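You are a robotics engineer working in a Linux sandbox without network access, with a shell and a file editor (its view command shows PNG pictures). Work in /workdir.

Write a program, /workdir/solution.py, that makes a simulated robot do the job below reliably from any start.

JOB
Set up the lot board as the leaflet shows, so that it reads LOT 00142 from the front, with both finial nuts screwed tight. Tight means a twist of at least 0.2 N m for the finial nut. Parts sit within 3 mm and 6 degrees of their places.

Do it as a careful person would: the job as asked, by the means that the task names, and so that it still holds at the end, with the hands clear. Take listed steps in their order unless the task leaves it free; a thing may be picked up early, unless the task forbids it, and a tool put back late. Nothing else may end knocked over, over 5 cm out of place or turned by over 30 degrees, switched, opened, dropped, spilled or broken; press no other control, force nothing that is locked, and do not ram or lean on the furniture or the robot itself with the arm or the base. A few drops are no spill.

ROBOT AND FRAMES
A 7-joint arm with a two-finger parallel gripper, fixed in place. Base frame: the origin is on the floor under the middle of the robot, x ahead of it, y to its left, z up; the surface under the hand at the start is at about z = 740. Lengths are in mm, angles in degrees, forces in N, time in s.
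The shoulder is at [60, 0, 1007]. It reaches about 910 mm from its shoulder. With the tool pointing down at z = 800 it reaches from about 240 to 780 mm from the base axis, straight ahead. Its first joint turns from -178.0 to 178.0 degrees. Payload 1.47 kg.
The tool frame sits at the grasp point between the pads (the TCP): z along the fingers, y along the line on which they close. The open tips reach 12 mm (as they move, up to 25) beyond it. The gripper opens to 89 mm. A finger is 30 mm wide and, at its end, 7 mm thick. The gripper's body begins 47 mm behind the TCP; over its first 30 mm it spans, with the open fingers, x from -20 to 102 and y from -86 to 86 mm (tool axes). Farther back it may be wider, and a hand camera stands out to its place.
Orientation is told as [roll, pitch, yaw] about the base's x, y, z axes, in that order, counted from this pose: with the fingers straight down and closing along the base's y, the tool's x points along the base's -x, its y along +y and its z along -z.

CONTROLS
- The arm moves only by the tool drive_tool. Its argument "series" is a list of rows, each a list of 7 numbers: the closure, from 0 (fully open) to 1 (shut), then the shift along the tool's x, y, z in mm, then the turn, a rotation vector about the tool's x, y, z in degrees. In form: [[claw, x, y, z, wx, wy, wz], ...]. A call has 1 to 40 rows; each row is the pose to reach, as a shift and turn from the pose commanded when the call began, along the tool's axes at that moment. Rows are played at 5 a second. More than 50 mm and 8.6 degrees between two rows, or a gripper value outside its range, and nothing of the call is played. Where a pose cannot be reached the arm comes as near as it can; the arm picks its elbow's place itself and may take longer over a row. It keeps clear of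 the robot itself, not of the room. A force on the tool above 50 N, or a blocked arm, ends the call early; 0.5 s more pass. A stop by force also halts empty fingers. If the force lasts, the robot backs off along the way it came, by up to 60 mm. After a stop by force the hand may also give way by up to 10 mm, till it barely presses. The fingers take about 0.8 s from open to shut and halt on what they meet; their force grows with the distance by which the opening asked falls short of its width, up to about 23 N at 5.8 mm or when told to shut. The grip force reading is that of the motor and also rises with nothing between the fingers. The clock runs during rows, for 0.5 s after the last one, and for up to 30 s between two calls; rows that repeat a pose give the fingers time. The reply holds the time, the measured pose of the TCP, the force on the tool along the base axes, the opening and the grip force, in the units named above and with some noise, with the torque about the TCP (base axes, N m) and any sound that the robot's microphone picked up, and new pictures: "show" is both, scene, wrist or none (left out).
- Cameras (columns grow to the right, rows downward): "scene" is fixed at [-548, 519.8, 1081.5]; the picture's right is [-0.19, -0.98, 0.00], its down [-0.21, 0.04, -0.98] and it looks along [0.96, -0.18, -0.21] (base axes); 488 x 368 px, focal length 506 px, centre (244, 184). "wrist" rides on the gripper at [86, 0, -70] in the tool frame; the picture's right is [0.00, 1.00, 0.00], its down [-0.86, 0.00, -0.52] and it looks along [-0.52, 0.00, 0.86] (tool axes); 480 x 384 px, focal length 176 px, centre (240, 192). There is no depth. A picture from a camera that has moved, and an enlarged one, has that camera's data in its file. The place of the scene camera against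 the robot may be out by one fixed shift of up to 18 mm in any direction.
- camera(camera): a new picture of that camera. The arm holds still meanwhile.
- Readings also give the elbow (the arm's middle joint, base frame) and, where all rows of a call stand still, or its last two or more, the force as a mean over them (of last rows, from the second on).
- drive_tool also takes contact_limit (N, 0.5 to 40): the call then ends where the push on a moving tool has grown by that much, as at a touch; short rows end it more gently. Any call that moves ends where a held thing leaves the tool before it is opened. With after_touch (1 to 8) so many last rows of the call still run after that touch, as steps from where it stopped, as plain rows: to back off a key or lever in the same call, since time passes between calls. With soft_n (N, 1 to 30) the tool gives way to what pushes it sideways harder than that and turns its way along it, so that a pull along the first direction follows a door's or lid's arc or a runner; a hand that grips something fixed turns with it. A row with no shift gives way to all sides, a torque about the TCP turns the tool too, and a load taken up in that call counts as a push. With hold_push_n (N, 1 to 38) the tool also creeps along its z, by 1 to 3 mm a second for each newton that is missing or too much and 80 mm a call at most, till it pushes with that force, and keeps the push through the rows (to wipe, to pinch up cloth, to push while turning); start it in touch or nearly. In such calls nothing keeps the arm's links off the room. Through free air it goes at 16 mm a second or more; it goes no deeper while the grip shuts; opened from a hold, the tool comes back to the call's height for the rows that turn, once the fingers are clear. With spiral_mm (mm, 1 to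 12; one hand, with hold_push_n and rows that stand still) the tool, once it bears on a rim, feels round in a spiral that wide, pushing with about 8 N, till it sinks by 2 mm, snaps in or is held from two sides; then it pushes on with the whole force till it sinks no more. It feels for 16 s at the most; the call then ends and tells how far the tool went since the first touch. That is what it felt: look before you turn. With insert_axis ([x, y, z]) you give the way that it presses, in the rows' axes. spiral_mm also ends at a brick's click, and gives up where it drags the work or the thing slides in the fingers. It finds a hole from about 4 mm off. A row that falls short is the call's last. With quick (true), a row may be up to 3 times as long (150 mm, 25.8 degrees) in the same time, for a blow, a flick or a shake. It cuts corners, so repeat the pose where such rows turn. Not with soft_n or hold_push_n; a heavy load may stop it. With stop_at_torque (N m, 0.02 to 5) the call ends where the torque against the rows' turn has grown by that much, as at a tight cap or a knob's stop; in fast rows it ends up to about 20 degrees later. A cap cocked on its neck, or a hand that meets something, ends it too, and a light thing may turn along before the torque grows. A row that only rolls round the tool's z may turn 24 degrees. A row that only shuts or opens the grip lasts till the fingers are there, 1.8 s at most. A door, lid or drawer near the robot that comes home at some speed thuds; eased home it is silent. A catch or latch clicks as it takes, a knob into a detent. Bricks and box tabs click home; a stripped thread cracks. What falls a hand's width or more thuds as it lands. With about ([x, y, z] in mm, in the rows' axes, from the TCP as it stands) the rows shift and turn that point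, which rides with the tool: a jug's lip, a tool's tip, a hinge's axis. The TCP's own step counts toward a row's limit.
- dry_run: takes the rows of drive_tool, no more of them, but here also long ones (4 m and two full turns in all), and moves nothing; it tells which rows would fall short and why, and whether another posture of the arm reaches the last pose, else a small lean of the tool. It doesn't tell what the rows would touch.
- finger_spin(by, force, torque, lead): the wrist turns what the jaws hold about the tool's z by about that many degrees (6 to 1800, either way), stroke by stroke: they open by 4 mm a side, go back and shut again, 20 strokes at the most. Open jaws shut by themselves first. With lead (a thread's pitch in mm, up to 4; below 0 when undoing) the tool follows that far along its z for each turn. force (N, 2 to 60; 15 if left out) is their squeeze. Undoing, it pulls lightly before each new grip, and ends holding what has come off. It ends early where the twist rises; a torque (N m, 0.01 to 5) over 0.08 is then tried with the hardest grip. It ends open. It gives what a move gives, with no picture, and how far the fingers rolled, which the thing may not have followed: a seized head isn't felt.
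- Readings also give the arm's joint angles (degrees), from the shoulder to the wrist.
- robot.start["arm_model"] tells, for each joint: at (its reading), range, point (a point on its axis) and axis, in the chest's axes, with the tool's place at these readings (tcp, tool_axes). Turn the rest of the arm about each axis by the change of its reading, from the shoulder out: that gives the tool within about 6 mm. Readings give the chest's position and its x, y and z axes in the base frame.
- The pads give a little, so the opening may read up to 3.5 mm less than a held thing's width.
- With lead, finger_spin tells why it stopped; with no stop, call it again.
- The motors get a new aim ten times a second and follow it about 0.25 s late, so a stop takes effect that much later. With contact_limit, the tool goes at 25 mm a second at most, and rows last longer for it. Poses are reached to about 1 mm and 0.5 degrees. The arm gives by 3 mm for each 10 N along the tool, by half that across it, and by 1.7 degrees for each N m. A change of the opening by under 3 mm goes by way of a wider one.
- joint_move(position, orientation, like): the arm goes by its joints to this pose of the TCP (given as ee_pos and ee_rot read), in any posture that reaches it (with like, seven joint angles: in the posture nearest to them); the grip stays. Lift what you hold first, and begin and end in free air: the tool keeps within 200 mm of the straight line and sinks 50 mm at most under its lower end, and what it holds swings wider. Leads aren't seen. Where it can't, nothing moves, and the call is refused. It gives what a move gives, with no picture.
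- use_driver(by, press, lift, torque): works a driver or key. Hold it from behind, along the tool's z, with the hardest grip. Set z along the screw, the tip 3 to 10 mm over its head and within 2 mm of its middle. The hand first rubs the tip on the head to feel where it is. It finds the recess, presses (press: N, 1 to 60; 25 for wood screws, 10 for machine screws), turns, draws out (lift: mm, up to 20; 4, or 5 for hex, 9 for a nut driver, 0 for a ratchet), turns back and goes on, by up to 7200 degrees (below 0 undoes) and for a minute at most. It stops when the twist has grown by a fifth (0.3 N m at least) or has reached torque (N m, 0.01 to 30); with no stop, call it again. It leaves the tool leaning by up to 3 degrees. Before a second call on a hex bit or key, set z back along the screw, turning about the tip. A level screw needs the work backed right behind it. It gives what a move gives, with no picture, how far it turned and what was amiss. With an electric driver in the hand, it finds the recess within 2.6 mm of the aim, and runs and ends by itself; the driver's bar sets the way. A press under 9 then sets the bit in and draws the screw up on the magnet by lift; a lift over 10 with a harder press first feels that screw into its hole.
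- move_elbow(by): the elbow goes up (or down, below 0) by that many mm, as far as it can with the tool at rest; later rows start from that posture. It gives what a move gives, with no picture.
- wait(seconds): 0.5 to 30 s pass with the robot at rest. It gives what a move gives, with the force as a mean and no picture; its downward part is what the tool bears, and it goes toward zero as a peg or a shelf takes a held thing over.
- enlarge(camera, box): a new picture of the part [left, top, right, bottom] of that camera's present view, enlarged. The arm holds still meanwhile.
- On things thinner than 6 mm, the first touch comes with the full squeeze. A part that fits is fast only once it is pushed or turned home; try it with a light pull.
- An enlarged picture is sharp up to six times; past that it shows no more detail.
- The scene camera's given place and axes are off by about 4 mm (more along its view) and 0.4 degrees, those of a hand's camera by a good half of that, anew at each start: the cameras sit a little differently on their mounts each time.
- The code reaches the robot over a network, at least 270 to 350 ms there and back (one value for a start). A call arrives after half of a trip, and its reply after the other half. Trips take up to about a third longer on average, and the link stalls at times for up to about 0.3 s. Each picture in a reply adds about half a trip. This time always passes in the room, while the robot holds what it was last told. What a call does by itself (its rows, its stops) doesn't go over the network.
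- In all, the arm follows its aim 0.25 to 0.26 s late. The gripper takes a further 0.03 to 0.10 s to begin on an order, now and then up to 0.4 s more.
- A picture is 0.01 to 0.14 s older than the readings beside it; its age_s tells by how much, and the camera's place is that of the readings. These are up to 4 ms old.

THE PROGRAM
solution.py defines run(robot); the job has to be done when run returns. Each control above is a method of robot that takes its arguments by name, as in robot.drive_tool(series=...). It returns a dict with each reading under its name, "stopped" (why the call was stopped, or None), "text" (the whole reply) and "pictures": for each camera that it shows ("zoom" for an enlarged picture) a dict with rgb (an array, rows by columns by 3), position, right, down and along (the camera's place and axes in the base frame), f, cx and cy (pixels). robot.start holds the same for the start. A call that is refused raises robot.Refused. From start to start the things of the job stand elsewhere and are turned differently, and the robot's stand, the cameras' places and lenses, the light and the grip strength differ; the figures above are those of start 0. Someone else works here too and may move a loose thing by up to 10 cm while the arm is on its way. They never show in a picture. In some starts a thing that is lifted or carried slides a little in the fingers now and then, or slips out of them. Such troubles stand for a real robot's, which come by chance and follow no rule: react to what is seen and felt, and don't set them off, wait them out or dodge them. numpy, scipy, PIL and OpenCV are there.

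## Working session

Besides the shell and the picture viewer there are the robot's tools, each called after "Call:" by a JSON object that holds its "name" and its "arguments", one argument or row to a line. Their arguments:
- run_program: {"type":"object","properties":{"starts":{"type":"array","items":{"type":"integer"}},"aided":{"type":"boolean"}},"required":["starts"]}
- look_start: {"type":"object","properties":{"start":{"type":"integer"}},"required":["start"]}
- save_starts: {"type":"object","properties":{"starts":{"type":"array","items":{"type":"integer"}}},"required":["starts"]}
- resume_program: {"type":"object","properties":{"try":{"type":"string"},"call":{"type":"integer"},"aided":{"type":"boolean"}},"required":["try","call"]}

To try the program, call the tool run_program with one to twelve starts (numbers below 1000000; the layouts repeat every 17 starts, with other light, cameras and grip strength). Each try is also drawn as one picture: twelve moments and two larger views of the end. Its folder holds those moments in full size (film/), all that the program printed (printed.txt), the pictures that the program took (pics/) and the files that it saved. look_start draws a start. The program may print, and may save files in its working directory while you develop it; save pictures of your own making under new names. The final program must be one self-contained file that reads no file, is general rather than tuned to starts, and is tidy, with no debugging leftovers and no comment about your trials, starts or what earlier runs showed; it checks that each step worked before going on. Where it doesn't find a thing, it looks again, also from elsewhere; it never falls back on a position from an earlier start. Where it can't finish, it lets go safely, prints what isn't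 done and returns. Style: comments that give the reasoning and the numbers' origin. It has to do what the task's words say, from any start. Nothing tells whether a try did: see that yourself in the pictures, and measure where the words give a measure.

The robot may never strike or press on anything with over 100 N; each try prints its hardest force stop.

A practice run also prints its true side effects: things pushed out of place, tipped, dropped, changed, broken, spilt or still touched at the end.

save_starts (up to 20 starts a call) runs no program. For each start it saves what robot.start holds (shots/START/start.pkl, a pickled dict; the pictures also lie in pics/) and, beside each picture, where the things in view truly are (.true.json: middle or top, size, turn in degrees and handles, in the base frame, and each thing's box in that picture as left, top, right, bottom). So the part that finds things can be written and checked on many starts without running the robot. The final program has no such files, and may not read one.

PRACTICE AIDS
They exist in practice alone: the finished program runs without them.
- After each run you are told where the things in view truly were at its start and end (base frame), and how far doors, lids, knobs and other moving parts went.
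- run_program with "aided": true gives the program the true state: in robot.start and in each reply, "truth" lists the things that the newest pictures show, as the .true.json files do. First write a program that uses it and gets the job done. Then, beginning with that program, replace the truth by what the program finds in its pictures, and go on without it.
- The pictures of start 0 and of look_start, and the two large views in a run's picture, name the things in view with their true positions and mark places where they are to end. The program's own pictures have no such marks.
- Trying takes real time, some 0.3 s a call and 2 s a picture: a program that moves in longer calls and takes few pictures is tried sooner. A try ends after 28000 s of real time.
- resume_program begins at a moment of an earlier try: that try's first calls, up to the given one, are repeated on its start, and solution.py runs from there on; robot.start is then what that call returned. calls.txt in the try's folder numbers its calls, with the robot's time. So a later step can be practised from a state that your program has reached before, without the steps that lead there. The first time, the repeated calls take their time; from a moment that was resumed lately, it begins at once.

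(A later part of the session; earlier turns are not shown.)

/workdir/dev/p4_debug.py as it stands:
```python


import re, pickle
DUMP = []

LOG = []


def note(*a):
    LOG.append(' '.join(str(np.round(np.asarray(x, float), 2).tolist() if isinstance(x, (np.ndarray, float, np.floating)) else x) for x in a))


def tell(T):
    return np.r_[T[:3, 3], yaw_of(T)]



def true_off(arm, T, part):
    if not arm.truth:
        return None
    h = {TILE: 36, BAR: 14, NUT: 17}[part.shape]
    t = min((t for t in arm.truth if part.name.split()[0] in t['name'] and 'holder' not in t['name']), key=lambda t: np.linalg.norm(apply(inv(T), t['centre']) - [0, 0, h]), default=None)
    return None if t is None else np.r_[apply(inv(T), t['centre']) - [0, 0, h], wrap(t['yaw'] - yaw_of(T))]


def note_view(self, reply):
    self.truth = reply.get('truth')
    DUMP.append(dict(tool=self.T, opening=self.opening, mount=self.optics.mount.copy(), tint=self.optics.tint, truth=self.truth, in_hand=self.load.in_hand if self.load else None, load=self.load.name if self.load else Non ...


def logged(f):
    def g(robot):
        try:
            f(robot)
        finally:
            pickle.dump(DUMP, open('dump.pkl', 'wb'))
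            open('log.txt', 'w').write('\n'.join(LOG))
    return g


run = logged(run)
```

View /workdir/runs/054_start85/film.png

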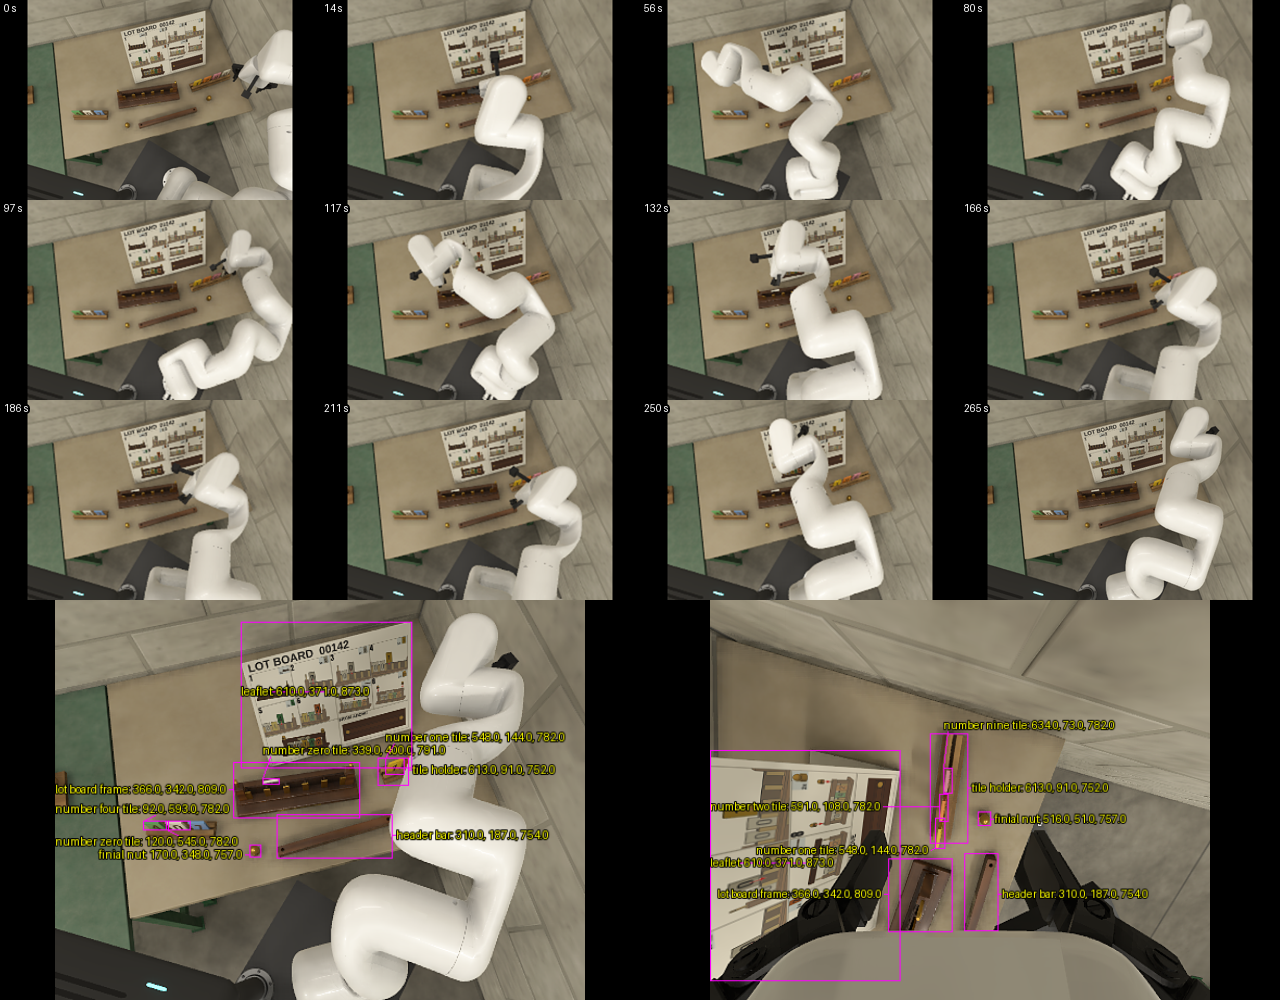

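```bash
cd /workdir; wc -l dev/p*.py; cat dev/final.sh; cat dev/build.sh
```

```text
   765 dev/p1_b039.py
   824 dev/p1_b053.py
   858 dev/p1_see.py
   220 dev/p2_arm.py
  1026 dev/p3_b039.py
  1169 dev/p3_b053.py
  1169 dev/p3_job.py
   592 dev/p3_old.py
    41 dev/p4_debug.py
  6664 total
cd /workdir/dev; cat p1_see.py p2_arm.py p3_job.py | grep -vE '^\s*note(_view)?\(' > ../solution.py; python3 -m py_compile ../solution.py
cd /workdir/dev; cat p1_see.py p2_arm.py p3_job.py p4_debug.py $1 > ../solution.py; python3 -m py_compile ../solution.py
```

```bash
cd /workdir; cat dev/p1_see.py
```

```text
"""Sets up the lot board: tiles 0 0 1 4 2, the header bar, then both finial nuts.

Everything is found with the wrist camera: colour templates give a rough place, and
fitting a thing's edges gives the exact one. Lengths are in mm, angles in degrees.
A pose is a 4 x 4 matrix. A thing's own frame has its origin in the middle of its
foot, x along it (to the right as one reads it), z up, and its front towards -y.
"""
from contextlib import suppress

import cv2
import numpy as np
from scipy.optimize import differential_evolution, least_squares
from scipy.spatial.transform import Rotation

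# ---------------------------------------------------------------- the job's parts
NUMBER = "00142"
TABLE = 740.0                    # height of the table, as the task gives it

# Sizes measured on the parts.
TILE_W, TILE_T, TILE_H = 40.0, 6.0, 72.0
HOLDER_PITCH, HOLDER_FLOOR, HOLDER_TOP = 56.0, 6.0, 24.0
BASE_TOP, SLOT_PITCH, SLOT_FLOOR, SLOT_MOUTH = 13.0, 50.0, 24.0, 72.0
STUD_X, POST_TOP, STUD_TOP = 142.0, 98.0, 139.0
BAR_L, BAR_T, BAR_H = 312.0, 22.0, 28.0
NUT_D, NUT_H = 26.0, 34.0
SHEET_W, SHEET_H, SHEET_LEAN = 420.0, 297.0, 27.0   # the leaflet: A3, leaning back

# The leaflet gives each digit a colour; 0 is white. These are the range of hue and the least
# strength in the plane of log(red/green) and log(green/blue), seen from the table's colour.
# The ranges allow for over-exposure, which clips the red; the woods are paler than 1 and 2.
TILE_HUES = {"1": (77, 110, 0.58), "2": (33, 75, 0.36), "4": (135, 172, 0.22),
             "7": (-150, -108, 0.4), "9": (-72, -20, 0.22)}

# The middle lines of the digits' strokes on a tile's front, as x and z. Digits sit 1.5 mm
# below the tile's middle, which tells even a 0's top from its foot.
STROKES = {"0": [(-7.5, 22), (-7.5, 47), (-4, 52), (4, 52), (7.5, 47), (7.5, 22), (4, 17), (-4, 17), (-7.5, 22)],
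           "1": [(-7, 48), (1, 52), (1, 16)],
           "2": [(-7, 45), (-5, 51), (4, 52), (7, 44), (-6, 17), (8, 17)],
           "4": [(9, 27), (-8, 27), (3, 52), (4, 16)]}


# ---------------------------------------------------------------- geometry
def pose(xyz=(0, 0, 0), yaw=0.0, pitch=0.0, roll=0.0):
    T = np.eye(4)
    T[:3, :3] = Rotation.from_euler("xyz", [roll, pitch, yaw], degrees=True).as_matrix()
    T[:3, 3] = xyz
    return T


def shift(x=0.0, y=0.0, z=0.0):
    return pose((x, y, z))


def nudge(six):
    """The pose made by three shifts and a rotation vector."""
    T = np.eye(4)
    T[:3, :3] = Rotation.from_rotvec(six[3:], degrees=True).as_matrix()
    T[:3, 3] = six[:3]
    return T


def six_of(T):
    return np.r_[T[:3, 3], Rotation.from_matrix(T[:3, :3]).as_rotvec(degrees=True)]


def inv(T):
    return np.linalg.inv(T)


def apply(T, points):
    return np.asarray(points, float) @ T[:3, :3].T + T[:3, 3]


def wrap(angle):
    return (angle + 180.0) % 360.0 - 180.0


def yaw_of(T):
    """Taken from the y axis, which stays level when a hand or a part leans."""
    return np.degrees(np.arctan2(-T[0, 1], T[1, 1]))


def gap(A, B):
    return np.linalg.norm(A[:3, 3] - B[:3, 3])


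def lattice(xs, ys, zs):
    return np.stack(np.meshgrid(xs, ys, zs, indexing="ij"), -1).reshape(-1, 3).astype(float)


def box(x, y, z):
    """Low and high corner; a single number stands for the range from -n to n."""
    return np.array([(-v, v) if np.isscalar(v) else sorted(v) for v in (x, y, z)], float).T


def corners(low_high):
    return lattice(*low_high.T)


def hidden(points, boxes, eye):
    """Which points have one of the boxes between them and the eye."""
    ray = eye - points
    ray[np.abs(ray) < 1e-6] = 1e-6
    out = np.zeros(len(points), bool)
    for low, high in boxes:
        a, b = (low + 0.05 - points) / ray, (high - 0.05 - points) / ray
        enter, leave = np.minimum(a, b).max(1), np.maximum(a, b).min(1)
        out |= (leave > enter) & (leave > 0) & (enter < 1)
    return out


class Shape:
    """Boxes, upright rods (x, y, radius, z0, z1), level rings and balls (x, y, z, radius).

    covers are boxes that only hide; hull is points that span the shape.
    """

    def __init__(self, boxes=(), rods=(), rings=(), balls=(), covers=(), hull=None, spacing=4.0):
        self.boxes, self.rods, self.rings, self.balls = [*boxes, *covers], rods, rings, balls
        self.hull = np.vstack([corners(b) for b in boxes] if hull is None else hull)
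        self.points, self.tangents = [np.zeros((0, 3))], [np.zeros((0, 3))]
        for low, high in boxes:
            for axis in range(3):
                count = max(2, round((high[axis] - low[axis]) / spacing))
                along = low[axis] + (np.arange(count) + 0.5) / count * (high[axis] - low[axis])
                edge = lattice(*[along if k == axis else (low[k], high[k]) for k in range(3)])
                self.points.append(edge)
                self.tangents.append(np.tile(np.eye(3)[axis], (len(edge), 1)))

    def outline(self, eye):
        """The points on edges that show from the eye, and each edge's direction."""
        points, tangents = list(self.points), list(self.tangents)
        turn = np.radians(np.arange(0, 360, 10))[:, None]
        ex, ey, ez = np.eye(3)
        circles = [(np.array([x, y, z]), r, ex, ey) for x, y, z, r in self.rings]
        for *centre, r in self.balls:
            view = eye - centre
            sine = r / np.linalg.norm(view)
            view = view * sine / r
            u = np.cross(view, ey) / np.linalg.norm(np.cross(view, ey))
            circles.append((centre + view * r * sine, r * np.sqrt(1 - sine ** 2), u, np.cross(view, u)))
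        for centre, r, u, v in circles:
            points.append(centre + r * (np.cos(turn) * u + np.sin(turn) * v))
            tangents.append(np.cos(turn) * v - np.sin(turn) * u)
        for x, y, r, z0, z1 in self.rods:
            side = np.cross(eye - (x, y, 0), ez)
            for sign in (-1, 1):
                points.append(lattice([x], [y], np.linspace(z0, z1, 10))
                              + sign * r * side / max(np.linalg.norm(side), 1e-6))
                tangents.append(np.tile(ez, (10, 1)))
        points, tangents = np.vstack(points), np.vstack(tangents)
        seen = ~hidden(points, self.boxes, eye)
        ray = (eye - points) / np.linalg.norm(eye - points, axis=1, keepdims=True)
        for *centre, r in self.balls:
            ahead = ((centre - points) * ray).sum(1)
            miss = np.linalg.norm(centre - points - ahead[:, None] * ray, axis=1)
            seen &= (ahead < 0) | (miss > r - 0.1)
        for x, y, r, z0, z1 in self.rods:
            probe = points + ray
            seen &= ((np.hypot(probe[:, 0] - x, probe[:, 1] - y) > r - 0.05)
                     | (probe[:, 2] > z1) | (probe[:, 2] < z0 - 2))
        return points[seen], tangents[seen]


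def tile_box(x=0.0, z=0.0):
    return box((x - TILE_W / 2, x + TILE_W / 2), TILE_T / 2, (z, z + TILE_H))


def slot_x(slot):
    return (slot - 2) * SLOT_PITCH


def frame_shape(filled=(), bar=False):
    """The frame with tiles in some slots, and perhaps with the header bar on.

    The sizes are those at which its rounded edges show. Tiles and bar have play, so
    they only hide what is behind them.
    """
    boxes = [box(164.7, 47.7, (0, 13.6)), box(154.8, 18.2, (13.6, 25.7)), box(131, (3.5, 8.5), (25.7, 67))]
    for x in (-STUD_X, STUD_X):
        boxes.append(box((x - 10.7, x + 10.7), 10.4, (25.7, 97)))
    for x in slot_x(np.arange(6) - 0.5):        # the brass strips flare forward at the top
        boxes.append(box((x - 8.1, x + 8.1), (-7, -3.3), (25.7, 65)))
        boxes.append(box((x - 8.1, x + 8.1), (-8.9, -5.2), (69, 70)))
    covers = [tile_box(slot_x(slot), SLOT_FLOOR) for slot in filled]
    if bar:
        covers.append(box(BAR_L / 2 + 1, BAR_T / 2 + 1, (POST_TOP - 1, POST_TOP + BAR_H)))
    return Shape(boxes, covers=covers)


def holder_length(places):
    return places * HOLDER_PITCH + 8


def holder_shape(places, tile_xs=()):
    half = holder_length(places) / 2
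    boxes = [box(half, 25, (0, HOLDER_FLOOR))]
    boxes += [box(half, (side * 3.5, side * 16), (HOLDER_FLOOR, HOLDER_TOP)) for side in (-1, 1)]
    return Shape(boxes + [tile_box(x, HOLDER_FLOOR) for x in tile_xs])


TILE = Shape([tile_box()], spacing=1.5)
BAR = Shape([box(BAR_L / 2, BAR_T / 2, (0, BAR_H))],
            rings=[(x, 0, z, 5) for x in (-STUD_X, STUD_X) for z in (0, BAR_H)])
NUT = Shape(rods=[(0, 0, 12.8, 2, 14)], rings=[(0, 0, 1.4, 12.5), (0, 0, 16.2, 12.5)],
            balls=[(0, 0, 23.3, 11.3)],
            hull=[apply(pose(yaw=yaw), [(12, 0, 0), (12.8, 0, 15.5), (11, 0, 26), (8, 0, 31.3), (3, 0, 34.2)])
                  for yaw in range(0, 360, 30)])


def tip_reach(opening):
    """How far the fingertips lie beyond the TCP: 24.5 mm when near shut, 12 when open."""
    return np.interp(opening, [30, 50, 70, 89], [24.5, 23, 19, 12])


def hand_boxes(opening):
    """Fingers, knuckles and palm in the tool frame, as far as the camera sees them."""
    tip, half = tip_reach(opening), opening / 2
    boxes = [box(40, 75, (-120, -47))]
    for side in (-1, 1):
        boxes.append(box(17, (side * (half - 0.5), side * (half + 11)), (-50, tip + 1.5)))
        boxes.append(box(22, (side * (half + 1), side * (half + 24)), (-50, tip - 28)))
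        boxes.append(box(22, (side * 12, side * (half + 55)), (-60, tip - 52)))
    return boxes


# ---------------------------------------------------------------- pictures
def ramp(value, zero, one):
    return np.clip((value - zero) / (one - zero), 0, 1)


# How much a colour (brightness, red over green, green over blue, each as a logarithm
# and less the table's) looks like a material. Each ramp lies between the values
# measured on that material and on the one most like it. White that is over-exposed loses the
# camera's colour cast, so the brighter it is, the further it may lie from the table's colour.
MATERIALS = {
    "table": lambda l, a, b: ramp(np.hypot(a, b), 0.09, 0.05),
    "dark wood": lambda l, a, b: (ramp(a, 0.05, 0.11) * ramp(b, 0.2, 0.13) * ramp(b, -0.2, -0.13)),
    "light wood": lambda l, a, b: (ramp(a, 0.07, 0.12) * ramp(b, 0.11, 0.18) * ramp(b, 0.45, 0.35)),
    "any wood": lambda l, a, b: ramp(a, 0.05, 0.11) * ramp(b, -0.2, -0.13) * ramp(b, 0.45, 0.35),
    "brass": lambda l, a, b: ramp(b, 0.28, 0.42) * ramp(a, -0.1, 0.0) * ramp(a, 0.38, 0.28),
    "paper": lambda l, a, b: (ramp(b, -0.02, -0.06) * ramp(l, -0.45, -0.25)
                              * ramp(np.hypot(a, b) - np.maximum(l, 0) / 2, 0.3, 0.22) * ramp(a, 0.06, 0.02)),
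}


def tile_colour(digit):
    if digit == "0":        # its hue is -117 degrees or less, that of glare on the wood -108 or more
        return lambda l, a, b: MATERIALS["paper"](l, a, b) * ramp(a - 0.35 * b, 0.005, -0.015)
    low, high, least = TILE_HUES[digit]

    def likeness(l, a, b):
        hue = np.degrees(np.arctan2(b, a))
        return ramp(np.minimum(hue - low, high - hue), -2, 2) * ramp(np.hypot(a, b) - least, -0.04, 0.04)
    return likeness


MATERIALS.update({digit: tile_colour(digit) for digit in ["0", *TILE_HUES]})


class Optics:
    """What is learnt about this camera: its error on the mount and the table's tint in it."""

    def __init__(self):
        self.mount = np.zeros(6)
        self.tint = None


class View:
    """One wrist picture, with the hand's pose and opening at that time."""

    def __init__(self, picture, tool, opening, optics):
        self.tool, self.optics = tool, optics
        self.f, self.centre = picture["f"], np.array([picture["cx"], picture["cy"]])
        self.given = np.eye(4)
        self.given[:3] = np.column_stack([picture[k] for k in ("right", "down", "along", "position")])
        logs = np.log(cv2.GaussianBlur(picture["rgb"].astype(np.float32), (0, 0), 0.7) + 8)
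        self.colour = np.dstack([logs.mean(2), logs[..., 0] - logs[..., 1], logs[..., 1] - logs[..., 2]])
        self.size = np.array(self.colour.shape[1::-1])
        self.screens = [(tool, hand_boxes(opening))]        # poses and boxes that block the view

    def camera(self, mount=None):
        return self.given @ nudge(self.optics.mount if mount is None else mount)

    def eye(self):
        return self.camera()[:3, 3]

    def project(self, points, mount=None):
        """Pixels and depths."""
        local = apply(inv(self.camera(mount)), points)
        return self.centre + self.f * local[:, :2] / np.maximum(local[:, 2:], 1.0), local[:, 2]

    def frames(self, points, margin=2):
        pixels, depth = self.project(points)
        return (depth > 20) & (pixels > margin).all(1) & (pixels < self.size - margin).all(1)

    def shows(self, points, margin=2):
        """Which points lie in the picture and not behind the hand."""
        seen = self.frames(points, margin)
        for T, boxes in self.screens:
            seen[seen] = ~hidden(apply(inv(T), points[seen]), boxes, apply(inv(T), self.eye()))
        return seen

    def sample(self, pixels):
        """Colours at a 2-D array of pixel positions (a pixel's middle is at .5)."""
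        pixels = (pixels - 0.5).astype(np.float32)
        return cv2.remap(self.colour, pixels[..., 0], pixels[..., 1], cv2.INTER_LINEAR,
                         borderMode=cv2.BORDER_REPLICATE)

    def colours(self, points):
        """Colours at these points less the table's, whose brightness varies by picture."""
        thin = self.colour[::4, ::4].reshape(-1, 3)
        table = np.linalg.norm(thin[:, 1:] - self.optics.tint[1:], axis=1) < 0.04
        level = np.median(thin[table, 0]) if table.mean() > 0.03 else self.optics.tint[0]
        pixels = self.project(points)[0]
        padded = np.resize(pixels, (len(pixels) // 1000 + 1, 1000, 2))   # remap wants a sheet
        return self.sample(padded).reshape(-1, 3)[:len(pixels)] - [level, *self.optics.tint[1:]]


def table_tint(colours):
    """The commonest tan among these colours; floor, walls and paper are all greyer."""
    tan = colours[(colours[:, 2] > 0.08) & (colours[:, 2] < 0.45) & (colours[:, 0] > 4.2)]
    if len(tan) < 20:
        return np.median(colours, 0)
    tint = np.percentile(tan, [50, 70], axis=0)[[0, 0, 1], [0, 1, 2]]
    for _ in range(6):
        distance = np.linalg.norm(tan[:, 1:] - tint[1:], axis=1)
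        tint = np.median(tan[distance <= max(0.035, distance.min())], 0)
    return tint


def likeness(views, points, *materials):
    """For each material how much each point looks like it, over the views; NaN if unseen."""
    total, count = np.zeros((len(materials), len(points))), np.zeros(len(points))
    for view in views:
        seen = view.shows(points)
        if seen.any():
            colours = view.colours(points[seen]).T
            total[:, seen] += [MATERIALS[name](*colours) for name in materials]
            count += seen
    return total / np.where(count > 0, count, np.nan)


def share(views, points, material):
    """The share of the points seen that look like the material; 0 if few are seen."""
    values = likeness(views, points, material)[0]
< truncated lines 347-588 >
...rip), 3), np.nan)
        for view in sorted(plan.views, key=lambda view: view.shows(strip).sum()):
            colours[view.shows(strip)] = view.colours(strip)[view.shows(strip)]
        colours = colours.reshape(200, -1, 3)
        steps = colours[4:] - colours[:-4]
        rows = np.flatnonzero(np.isfinite(steps[..., 0]).sum(1) > 12)
        change = np.linalg.norm(np.nanmedian(steps[rows], 1), axis=1)
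        for row in rows[change > 0.1][:1]:      # bare table gives 0.04 at most, an end 0.18 or more
            if np.hypot(*np.nanmedian(colours[row + 4:row + 30], (0, 1))[1:]) < 0.16:
                walls.append(edge @ pose((side * (last + 2 * row + 8), 0, 0), -90 * side))
    return walls


def find_bar(plan):
    """The header bar's pose, which end is which not yet known."""
    wood = plan.maps(BAR_H / 2, "dark wood")[0]
    return best_fit(plan.views, BAR, plan.match_slab(wood, BAR_L, BAR_T), 0.4)


def find_nuts(plan):
    """Brass dots with table around them, which the frame's and the leaflet's brass lacks."""
    brass, table = plan.maps(NUT_H / 2, "brass", "table")
    terms = [(brass, lambda x, y: np.hypot(x, y) < 11, 1.0),
             (table, lambda x, y: abs(np.hypot(x, y) - 27) < 5, 0.6),
             (brass, lambda x, y: abs(np.hypot(x, y) - 27) < 5, -1.0)]
    return [T for score, T in plan.match(terms, 33, [0], 2) if score > 1.15]      # full marks: 1.6


def read_tiles(views, T, places):
    """The tiles that stand in a holder, as (digit, x), told by the colour of their tops."""
    half = holder_length(places) / 2
    xs = np.arange(-half - 10, half + 11)
    digits = ["0", *TILE_HUES]
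    tops = apply(T, lattice(xs, [0], [HOLDER_FLOOR + TILE_H - 1.5]))
    values = likeness(views, tops, "paper", *TILE_HUES)
    values[1:] = np.fmax(values[1:], likeness(views, tops - [0, 0, 10], *TILE_HUES))    # faces don't glare
    inside, beside = np.ones(41), np.r_[np.ones(6), np.zeros(41), np.ones(6)]
    seen = np.maximum(np.convolve(np.isfinite(values[0]), inside, "same"), 25)   # part may be hidden
    scores = np.array([np.convolve(row, inside, "same") / seen - np.convolve(row, beside, "same") / 60
                       for row in np.nan_to_num(values)]) * (np.abs(xs) < half - 20)
    tiles = []
    while scores.max() > 0.45:
        row, k = np.unravel_index(scores.argmax(), scores.shape)
        tiles.append((digits[row], xs[k]))
        scores[:, np.abs(xs - xs[k]) < TILE_W] = 0
    return sorted(tiles, key=lambda tile: tile[1])


def fit_holder(views, T, places, tile_xs=None):
    """A holder's pose, support and tiles. Its many parallel edges call for several starts."""
    if tile_xs is None:
        tile_xs = (np.arange(places) - (places - 1) / 2) * HOLDER_PITCH
    starts = [T @ pose((0, y, 0), yaw) for y in (-7, 0, 7) for yaw in (-2, 2)]
    T, support = max((fit(views, holder_shape(places, tile_xs), start, reaches=(6, 4, 2))
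                      for start in starts), key=lambda result: result[1])
    return T, support, read_tiles(views, T, places)


def find_holders(plan, count=2):
    """The holders as (pose, places, tiles); the set has one for three tiles and one for four."""
    holders = []
    for _ in range(count):
        wood = plan.maps(HOLDER_TOP / 2, "light wood", *TILE_HUES)
        wood = np.minimum(wood[0] + 0.5 * wood[1:].sum(0), 1)       # tiles hide part of the wood
        # The short template also fits inside the long holder, so length earns a bonus.
        score, T, places = max(((*plan.match_slab(wood, holder_length(places), 44, 1)[0], places)
                                for places in (3, 4)), key=lambda c: c[0] + 0.04 * c[2])
        if score > 0.35:
            T, _, tiles = fit_holder(plan.views, T, places)
            plan.take(T, holder_length(places) / 2 + 10, 35)
            holders.append((T, places, tiles))
    return holders


def face_brightness(view, T, xs, y, zs):
    """Brightness over the face of a thing that the view sees, and whether that is its front."""
    front = apply(inv(T), view.eye())[1] < 0
    points = apply(T, lattice(xs, [-y if front else y], zs))
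    return view.colours(points)[view.shows(points), 0], front


def tile_facing(view, T):
    """The tile's pose, turned if need be so that its digit is on the front; None if unclear."""
    light, front = face_brightness(view, T, np.arange(-15, 16), TILE_T / 2, np.arange(26, 60))
    if len(light) < 500:
        return None
    ink = np.mean(light < np.percentile(light, 80) - 0.5)       # a digit inks a sixth or so
    note('ink', round(ink, 3), front)
    if 0.02 < ink < 0.05:
        return None
    return T if (ink >= 0.05) == front else T @ ABOUT_TURN


def bar_facing(view, T):
    """The bar's pose, turned so that the pale LOT plate is on its front; None if unclear."""
    zs = np.arange(8, 21)
    middle, front = face_brightness(view, T, np.arange(-32, 33), BAR_T / 2, zs)
    flanks, _ = face_brightness(view, T, np.r_[-75:-50, 50:75], BAR_T / 2, zs)
    if len(middle) < 400 or len(flanks) < 200:
        return None
    paler = np.percentile(middle, 70) - np.percentile(flanks, 70)
    note('paler', round(paler, 3), front)
    if 0.2 < paler < 0.35:
        return None
    return T if (paler >= 0.35) == front else T @ ABOUT_TURN


def letters_upright(view, T):
    """Whether the word on the bar's front is the right way up; None if no word shows there.

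    The stem of the L lies 15.1 mm from the middle of the O, the stem of the T only 13.4.
    """
    xs = np.arange(-21, 21, 0.2)
    points = apply(T, lattice(xs, [-BAR_T / 2], np.arange(10, 18)))
    light = np.median(view.colours(points)[:, 0].reshape(len(xs), -1), 1)
    inks = ramp(light - np.median(light), -0.15, -0.45) * (abs(xs - [[-14], [0], [14]]) < 7)
    note('  letters', inks.sum(1) * 0.2, inks @ xs / (inks.sum(1) + 1e-9))
    if not view.shows(points).all() or inks.sum(1).min() < 4:       # a stem covers 10 samples
        return None
    left, middle, right = inks @ xs / inks.sum(1)
    return middle - left > right - middle if abs(right - left - 28.5) < 1.5 else None


def stroke_ink(view, T, digit):
    """How much darker than the rest of the tile's front the digit's strokes are."""
    line = np.array([(x, -TILE_T / 2, z) for x, z in STROKES[digit]])
    line = apply(T, np.linspace(line[:-1], line[1:], 10).reshape(-1, 3))
    face = apply(T, lattice(np.arange(-15, 16), [-TILE_T / 2], np.arange(14, 58)))
    return np.percentile(view.colours(face)[:, 0], 70) - view.colours(line)[:, 0].mean()


# ---------------------------------------------------------------- parts that lie anyhow
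COMPASS = np.array([pose(yaw=yaw)[:2, 0] for yaw in range(0, 360, 20)]).T
# Points 1 mm apart in what the pads can bear on.
CORES = {TILE: lattice(np.arange(-19.5, 20), np.arange(-2.5, 3), np.arange(0.5, TILE_H)),
         NUT: lattice(np.arange(-12.5, 13), np.arange(-1.5, 2), np.arange(1.5, 16))}
ON_EDGE = pose((-TILE_H / 2, 0, TILE_W / 2), pitch=90)
# The ways a part can stand: its shape and pose then, and its top's height, length and width.
STANCES = {TILE: [(TILE, np.eye(4), TILE_H - 1, TILE_W, TILE_T),
                  (Shape([box(TILE_H / 2, TILE_T / 2, (0, TILE_W))], spacing=1.5), ON_EDGE, TILE_W - 1, TILE_H, TILE_T)],
           NUT: [(NUT, np.eye(4), NUT_H - 11, 20, 20)]}


def find_patches(view, material, middle, half, step):
    """The patches of a material as they show against the table, each as points, largest first."""
    ticks = np.arange(-half, half, step)
    cells = lattice(middle[0] + ticks, middle[1] + ticks, [TABLE])
    mask = np.uint8(likeness([view], cells, material)[0] > 0.5).reshape(len(ticks), -1)
    count, labels = cv2.connectedComponents(cv2.morphologyEx(mask, cv2.MORPH_OPEN, np.ones((3, 3))))
    return sorted((cells[labels.ravel() == k] for k in range(1, count)), key=len, reverse=True)


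def silhouette_poses(views, shape, material, near):
    """Poses that explain a part's silhouettes, each taken as its extent in 18 directions."""
    patches = [(view.eye(), find_patches(view, material, near, 100, 1)) for view in views]
    extents = [(eye, (found[0][:, :2] @ COMPASS).max(0) + 0.5) for eye, found in patches if found]
    if len(extents) < 2:
        return []
    centre = (shape.hull.min(0) + shape.hull.max(0)) / 2

    def placed(step, start):
        return start @ nudge(step) @ shift(*-centre)

    def misses(step, start):
        points = apply(placed(step, start), shape.hull)
        cast = [eye + (points - eye) * (eye[2] - TABLE) / (eye[2] - points[:, 2:]) for eye, _ in extents]
        return np.r_[np.ravel([(c[:, :2] @ COMPASS).max(0) - e for c, (_, e) in zip(cast, extents)]),
                     5 * min(0, points[:, 2].min() - TABLE), 0.01 * step]

    starts = [pose(near + [0, 0, 15], yaw, 0, roll) for yaw in range(0, 360, 45) for roll in (15, 60, 90)]
    solved = sorted(((least_squares(misses, np.zeros(6), args=(start,), loss="soft_l1", max_nfev=25), start)
                     for start in starts), key=lambda pair: pair[0].cost)
    return [placed(result.x, start) for result, start in solved[:5]]


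def best_cover(views, maps, near, probes, ranges):
    """The pose whose probes, cast onto the table from each view, gather the most from that view's map.

    probes are (weight, points), the first ones inside the part. ranges are those of x, y and height
    from near, then of yaw, pitch and perhaps roll.
    """
    weights = np.concatenate([[weight] * len(points) for weight, points in probes])
    probes, inside = np.vstack([points for _, points in probes]), weights > 0

    def misfit(guesses):
        turns = Rotation.from_euler("xyz"[6 - len(ranges):], guesses[:2:-1].T, degrees=True).as_matrix()
        points, total = probes @ turns.transpose(0, 2, 1) + guesses[:3].T[:, None], 0
        for view, values in zip(views, maps):
            eye = view.eye() - near
            cast = eye[:2] + (points[..., :2] - eye[:2]) * eye[2] / (eye[2] - points[..., 2:])
            cells = np.clip(np.rint(cast / CELL).astype(int) + len(values) // 2, 0, len(values) - 1)
            total -= values[cells[..., 0], cells[..., 1]] @ weights
        return total + 3 * np.maximum(0, ranges[2][0] - points[:, inside, 2].min(1))       # not in the table

    best = differential_evolution(misfit, ranges, strategy="rand1bin", maxiter=300, popsize=60, seed=0,
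                                  polish=False, updating="deferred", vectorized=True)
    return pose(near + best.x[:3], *best.x[3:])


def leaning_tiles(views, material, near):
    """Poses that the colours give for a tile that shows in part only, such as one that leans on something.

    Its colour in front of another thing may be the tile or that thing, so both are tried.
    """
    cells, along = Plan(views, near, 171).cells, np.arange(-32, 33, 16)
    probes = [(1, lattice([-16, -6, 6, 16], [0], along)), (-0.7, lattice([-27, 27], [0], along)),
              (-0.7, lattice([-16, 0, 16], [0], [-43, 43]))]
    for trust in (0, 1):
        maps = []
        for view in views:
            like = MATERIALS[material](*view.colours(cells).T)
            maps.append(np.where(view.shows(cells), 2 * like - 1, trust * like * view.frames(cells)).reshape(115, -1))
        yield best_cover(views, maps, near, probes, [(-50, 50), (-50, 50), (2, 75), (-20, 200), (-90, 90),
                                                     (-100, 100)]) @ shift(z=-TILE_H / 2)


def fit_loose(views, shape, material, near):
    """The poses, best first, in which a part may lie near a point on the table, whichever way up."""
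    fits = [fit(views, shape, T, LOOSE, (3, 2, 1)) for T in silhouette_poses(views, shape, material, near)]
    if shape is TILE:
        fits += [fit_near(views, TILE, T, LOOSE, (5, 3, 2, 1), ys=(-5, 0, 5), zs=(-6, 0, 6))
                 for T in leaning_tiles(views, material, near)]
    # One that stands on or beside something may show little but its top.
    plan = Plan(views, near, 120)
    for standing, stance, top, length, width in STANCES[shape]:
        for height in (0, HOLDER_FLOOR, BASE_TOP, SLOT_FLOOR):
            _, T = plan.match_slab(plan.maps(height + top, material)[0], length, width, 1)[0]
            T = fit_near(views, standing, shift(z=height) @ T, ON_TABLE, (4, 2), (-3, 3), (-2, 2))[0]
            fits.append(fit(views, shape, T @ stance, LOOSE, (2, 1)))
    for T, support in sorted(fits, key=lambda result: -result[1]):
        body = apply(T, CORES[shape])
        body = body[np.any([view.shows(body) for view in views], 0)]
        if len(body) < len(CORES[shape]) / 2:
            continue
        colour = share(views, body[np.argsort(body[:, 2])[-500:]], material)       # shade tints its sides
        note('  loose', apply(T, shape.hull.mean(0)), T[2, :3], support, colour)
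        if support > 0.55 and colour > 0.4:     # most other things give a support under 0.45
            yield T


def bar_middle(views, near):
    """The pose of the bar's middle, at any height and slope, as the colours tell it; not its roll."""
    along = np.r_[-150:-45:10, 50:155:10]        # the plate is left out, being pale
    maps = [np.subtract(*Plan([view], near, 402).maps(0, "any wood", "table")) for view in views]
    return best_cover(views, maps, near, [(1, lattice(along, [-7, 7], [0])), (-0.3, lattice(along, [-28, 28], [0])),
                                          (-0.5, lattice([-175, -168, 168, 175], [-7, 0, 7], [0]))],
                      [(-160, 160), (-160, 160), (8, 130), (-20, 200), (-30, 30)])


def fit_loose_bar(views, middle):
    """The bar's pose, up to the half turns that only its plate tells; None if it isn't there."""
    fits = [fit(views, BAR, middle @ pose(start, roll=roll) @ shift(z=-BAR_H / 2), LOOSE, (6, 4, 2, 1))
            for start in lattice([-5, 5], [-8, 0, 8], [0]) for roll in range(0, 180, 30)]
    # An end and the rim of its hole lie 9 mm apart, and either can catch the other's edge.
    T, support = fit_near(views, BAR, max(fits, key=lambda result: result[1])[0], LOOSE, (3, 2, 1), (-9, 0, 9))
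    colour = share(views, apply(T, lattice(np.r_[-150:-50:4, 50:150:4], [0], [BAR_H / 2])), "any wood")
    note('  loose bar', apply(T, (0, 0, 14)), T[2, :3], six_of(inv(middle) @ T @ shift(z=14)), np.sort([f[1] for f in fits])[-4:], colour)
    return T if support > 0.45 and colour > 0.4 else None


def rested(T, shape):
    """The pose set square, and on the table, where it is that within what pictures can tell."""
    axis = np.argmax(np.abs(T[2, :3]))
    up = T[:3, axis] * np.sign(T[2, axis])
    about = shift(*apply(T, shape.hull).mean(0))
    square = about @ nudge(np.r_[0, 0, 0, np.degrees(np.cross(up, (0, 0, 1)))]) @ inv(about) @ T
    limit = 10 if shape is BAR else 5       # the bar's roll shows least
    if up[2] < np.cos(np.radians(limit)) or np.abs(apply(square - T, shape.hull)).max() > 3:
        return T
    height = apply(square, shape.hull)[:, 2].min() - TABLE
    return shift(z=-height) @ square if height < 3 else square
```

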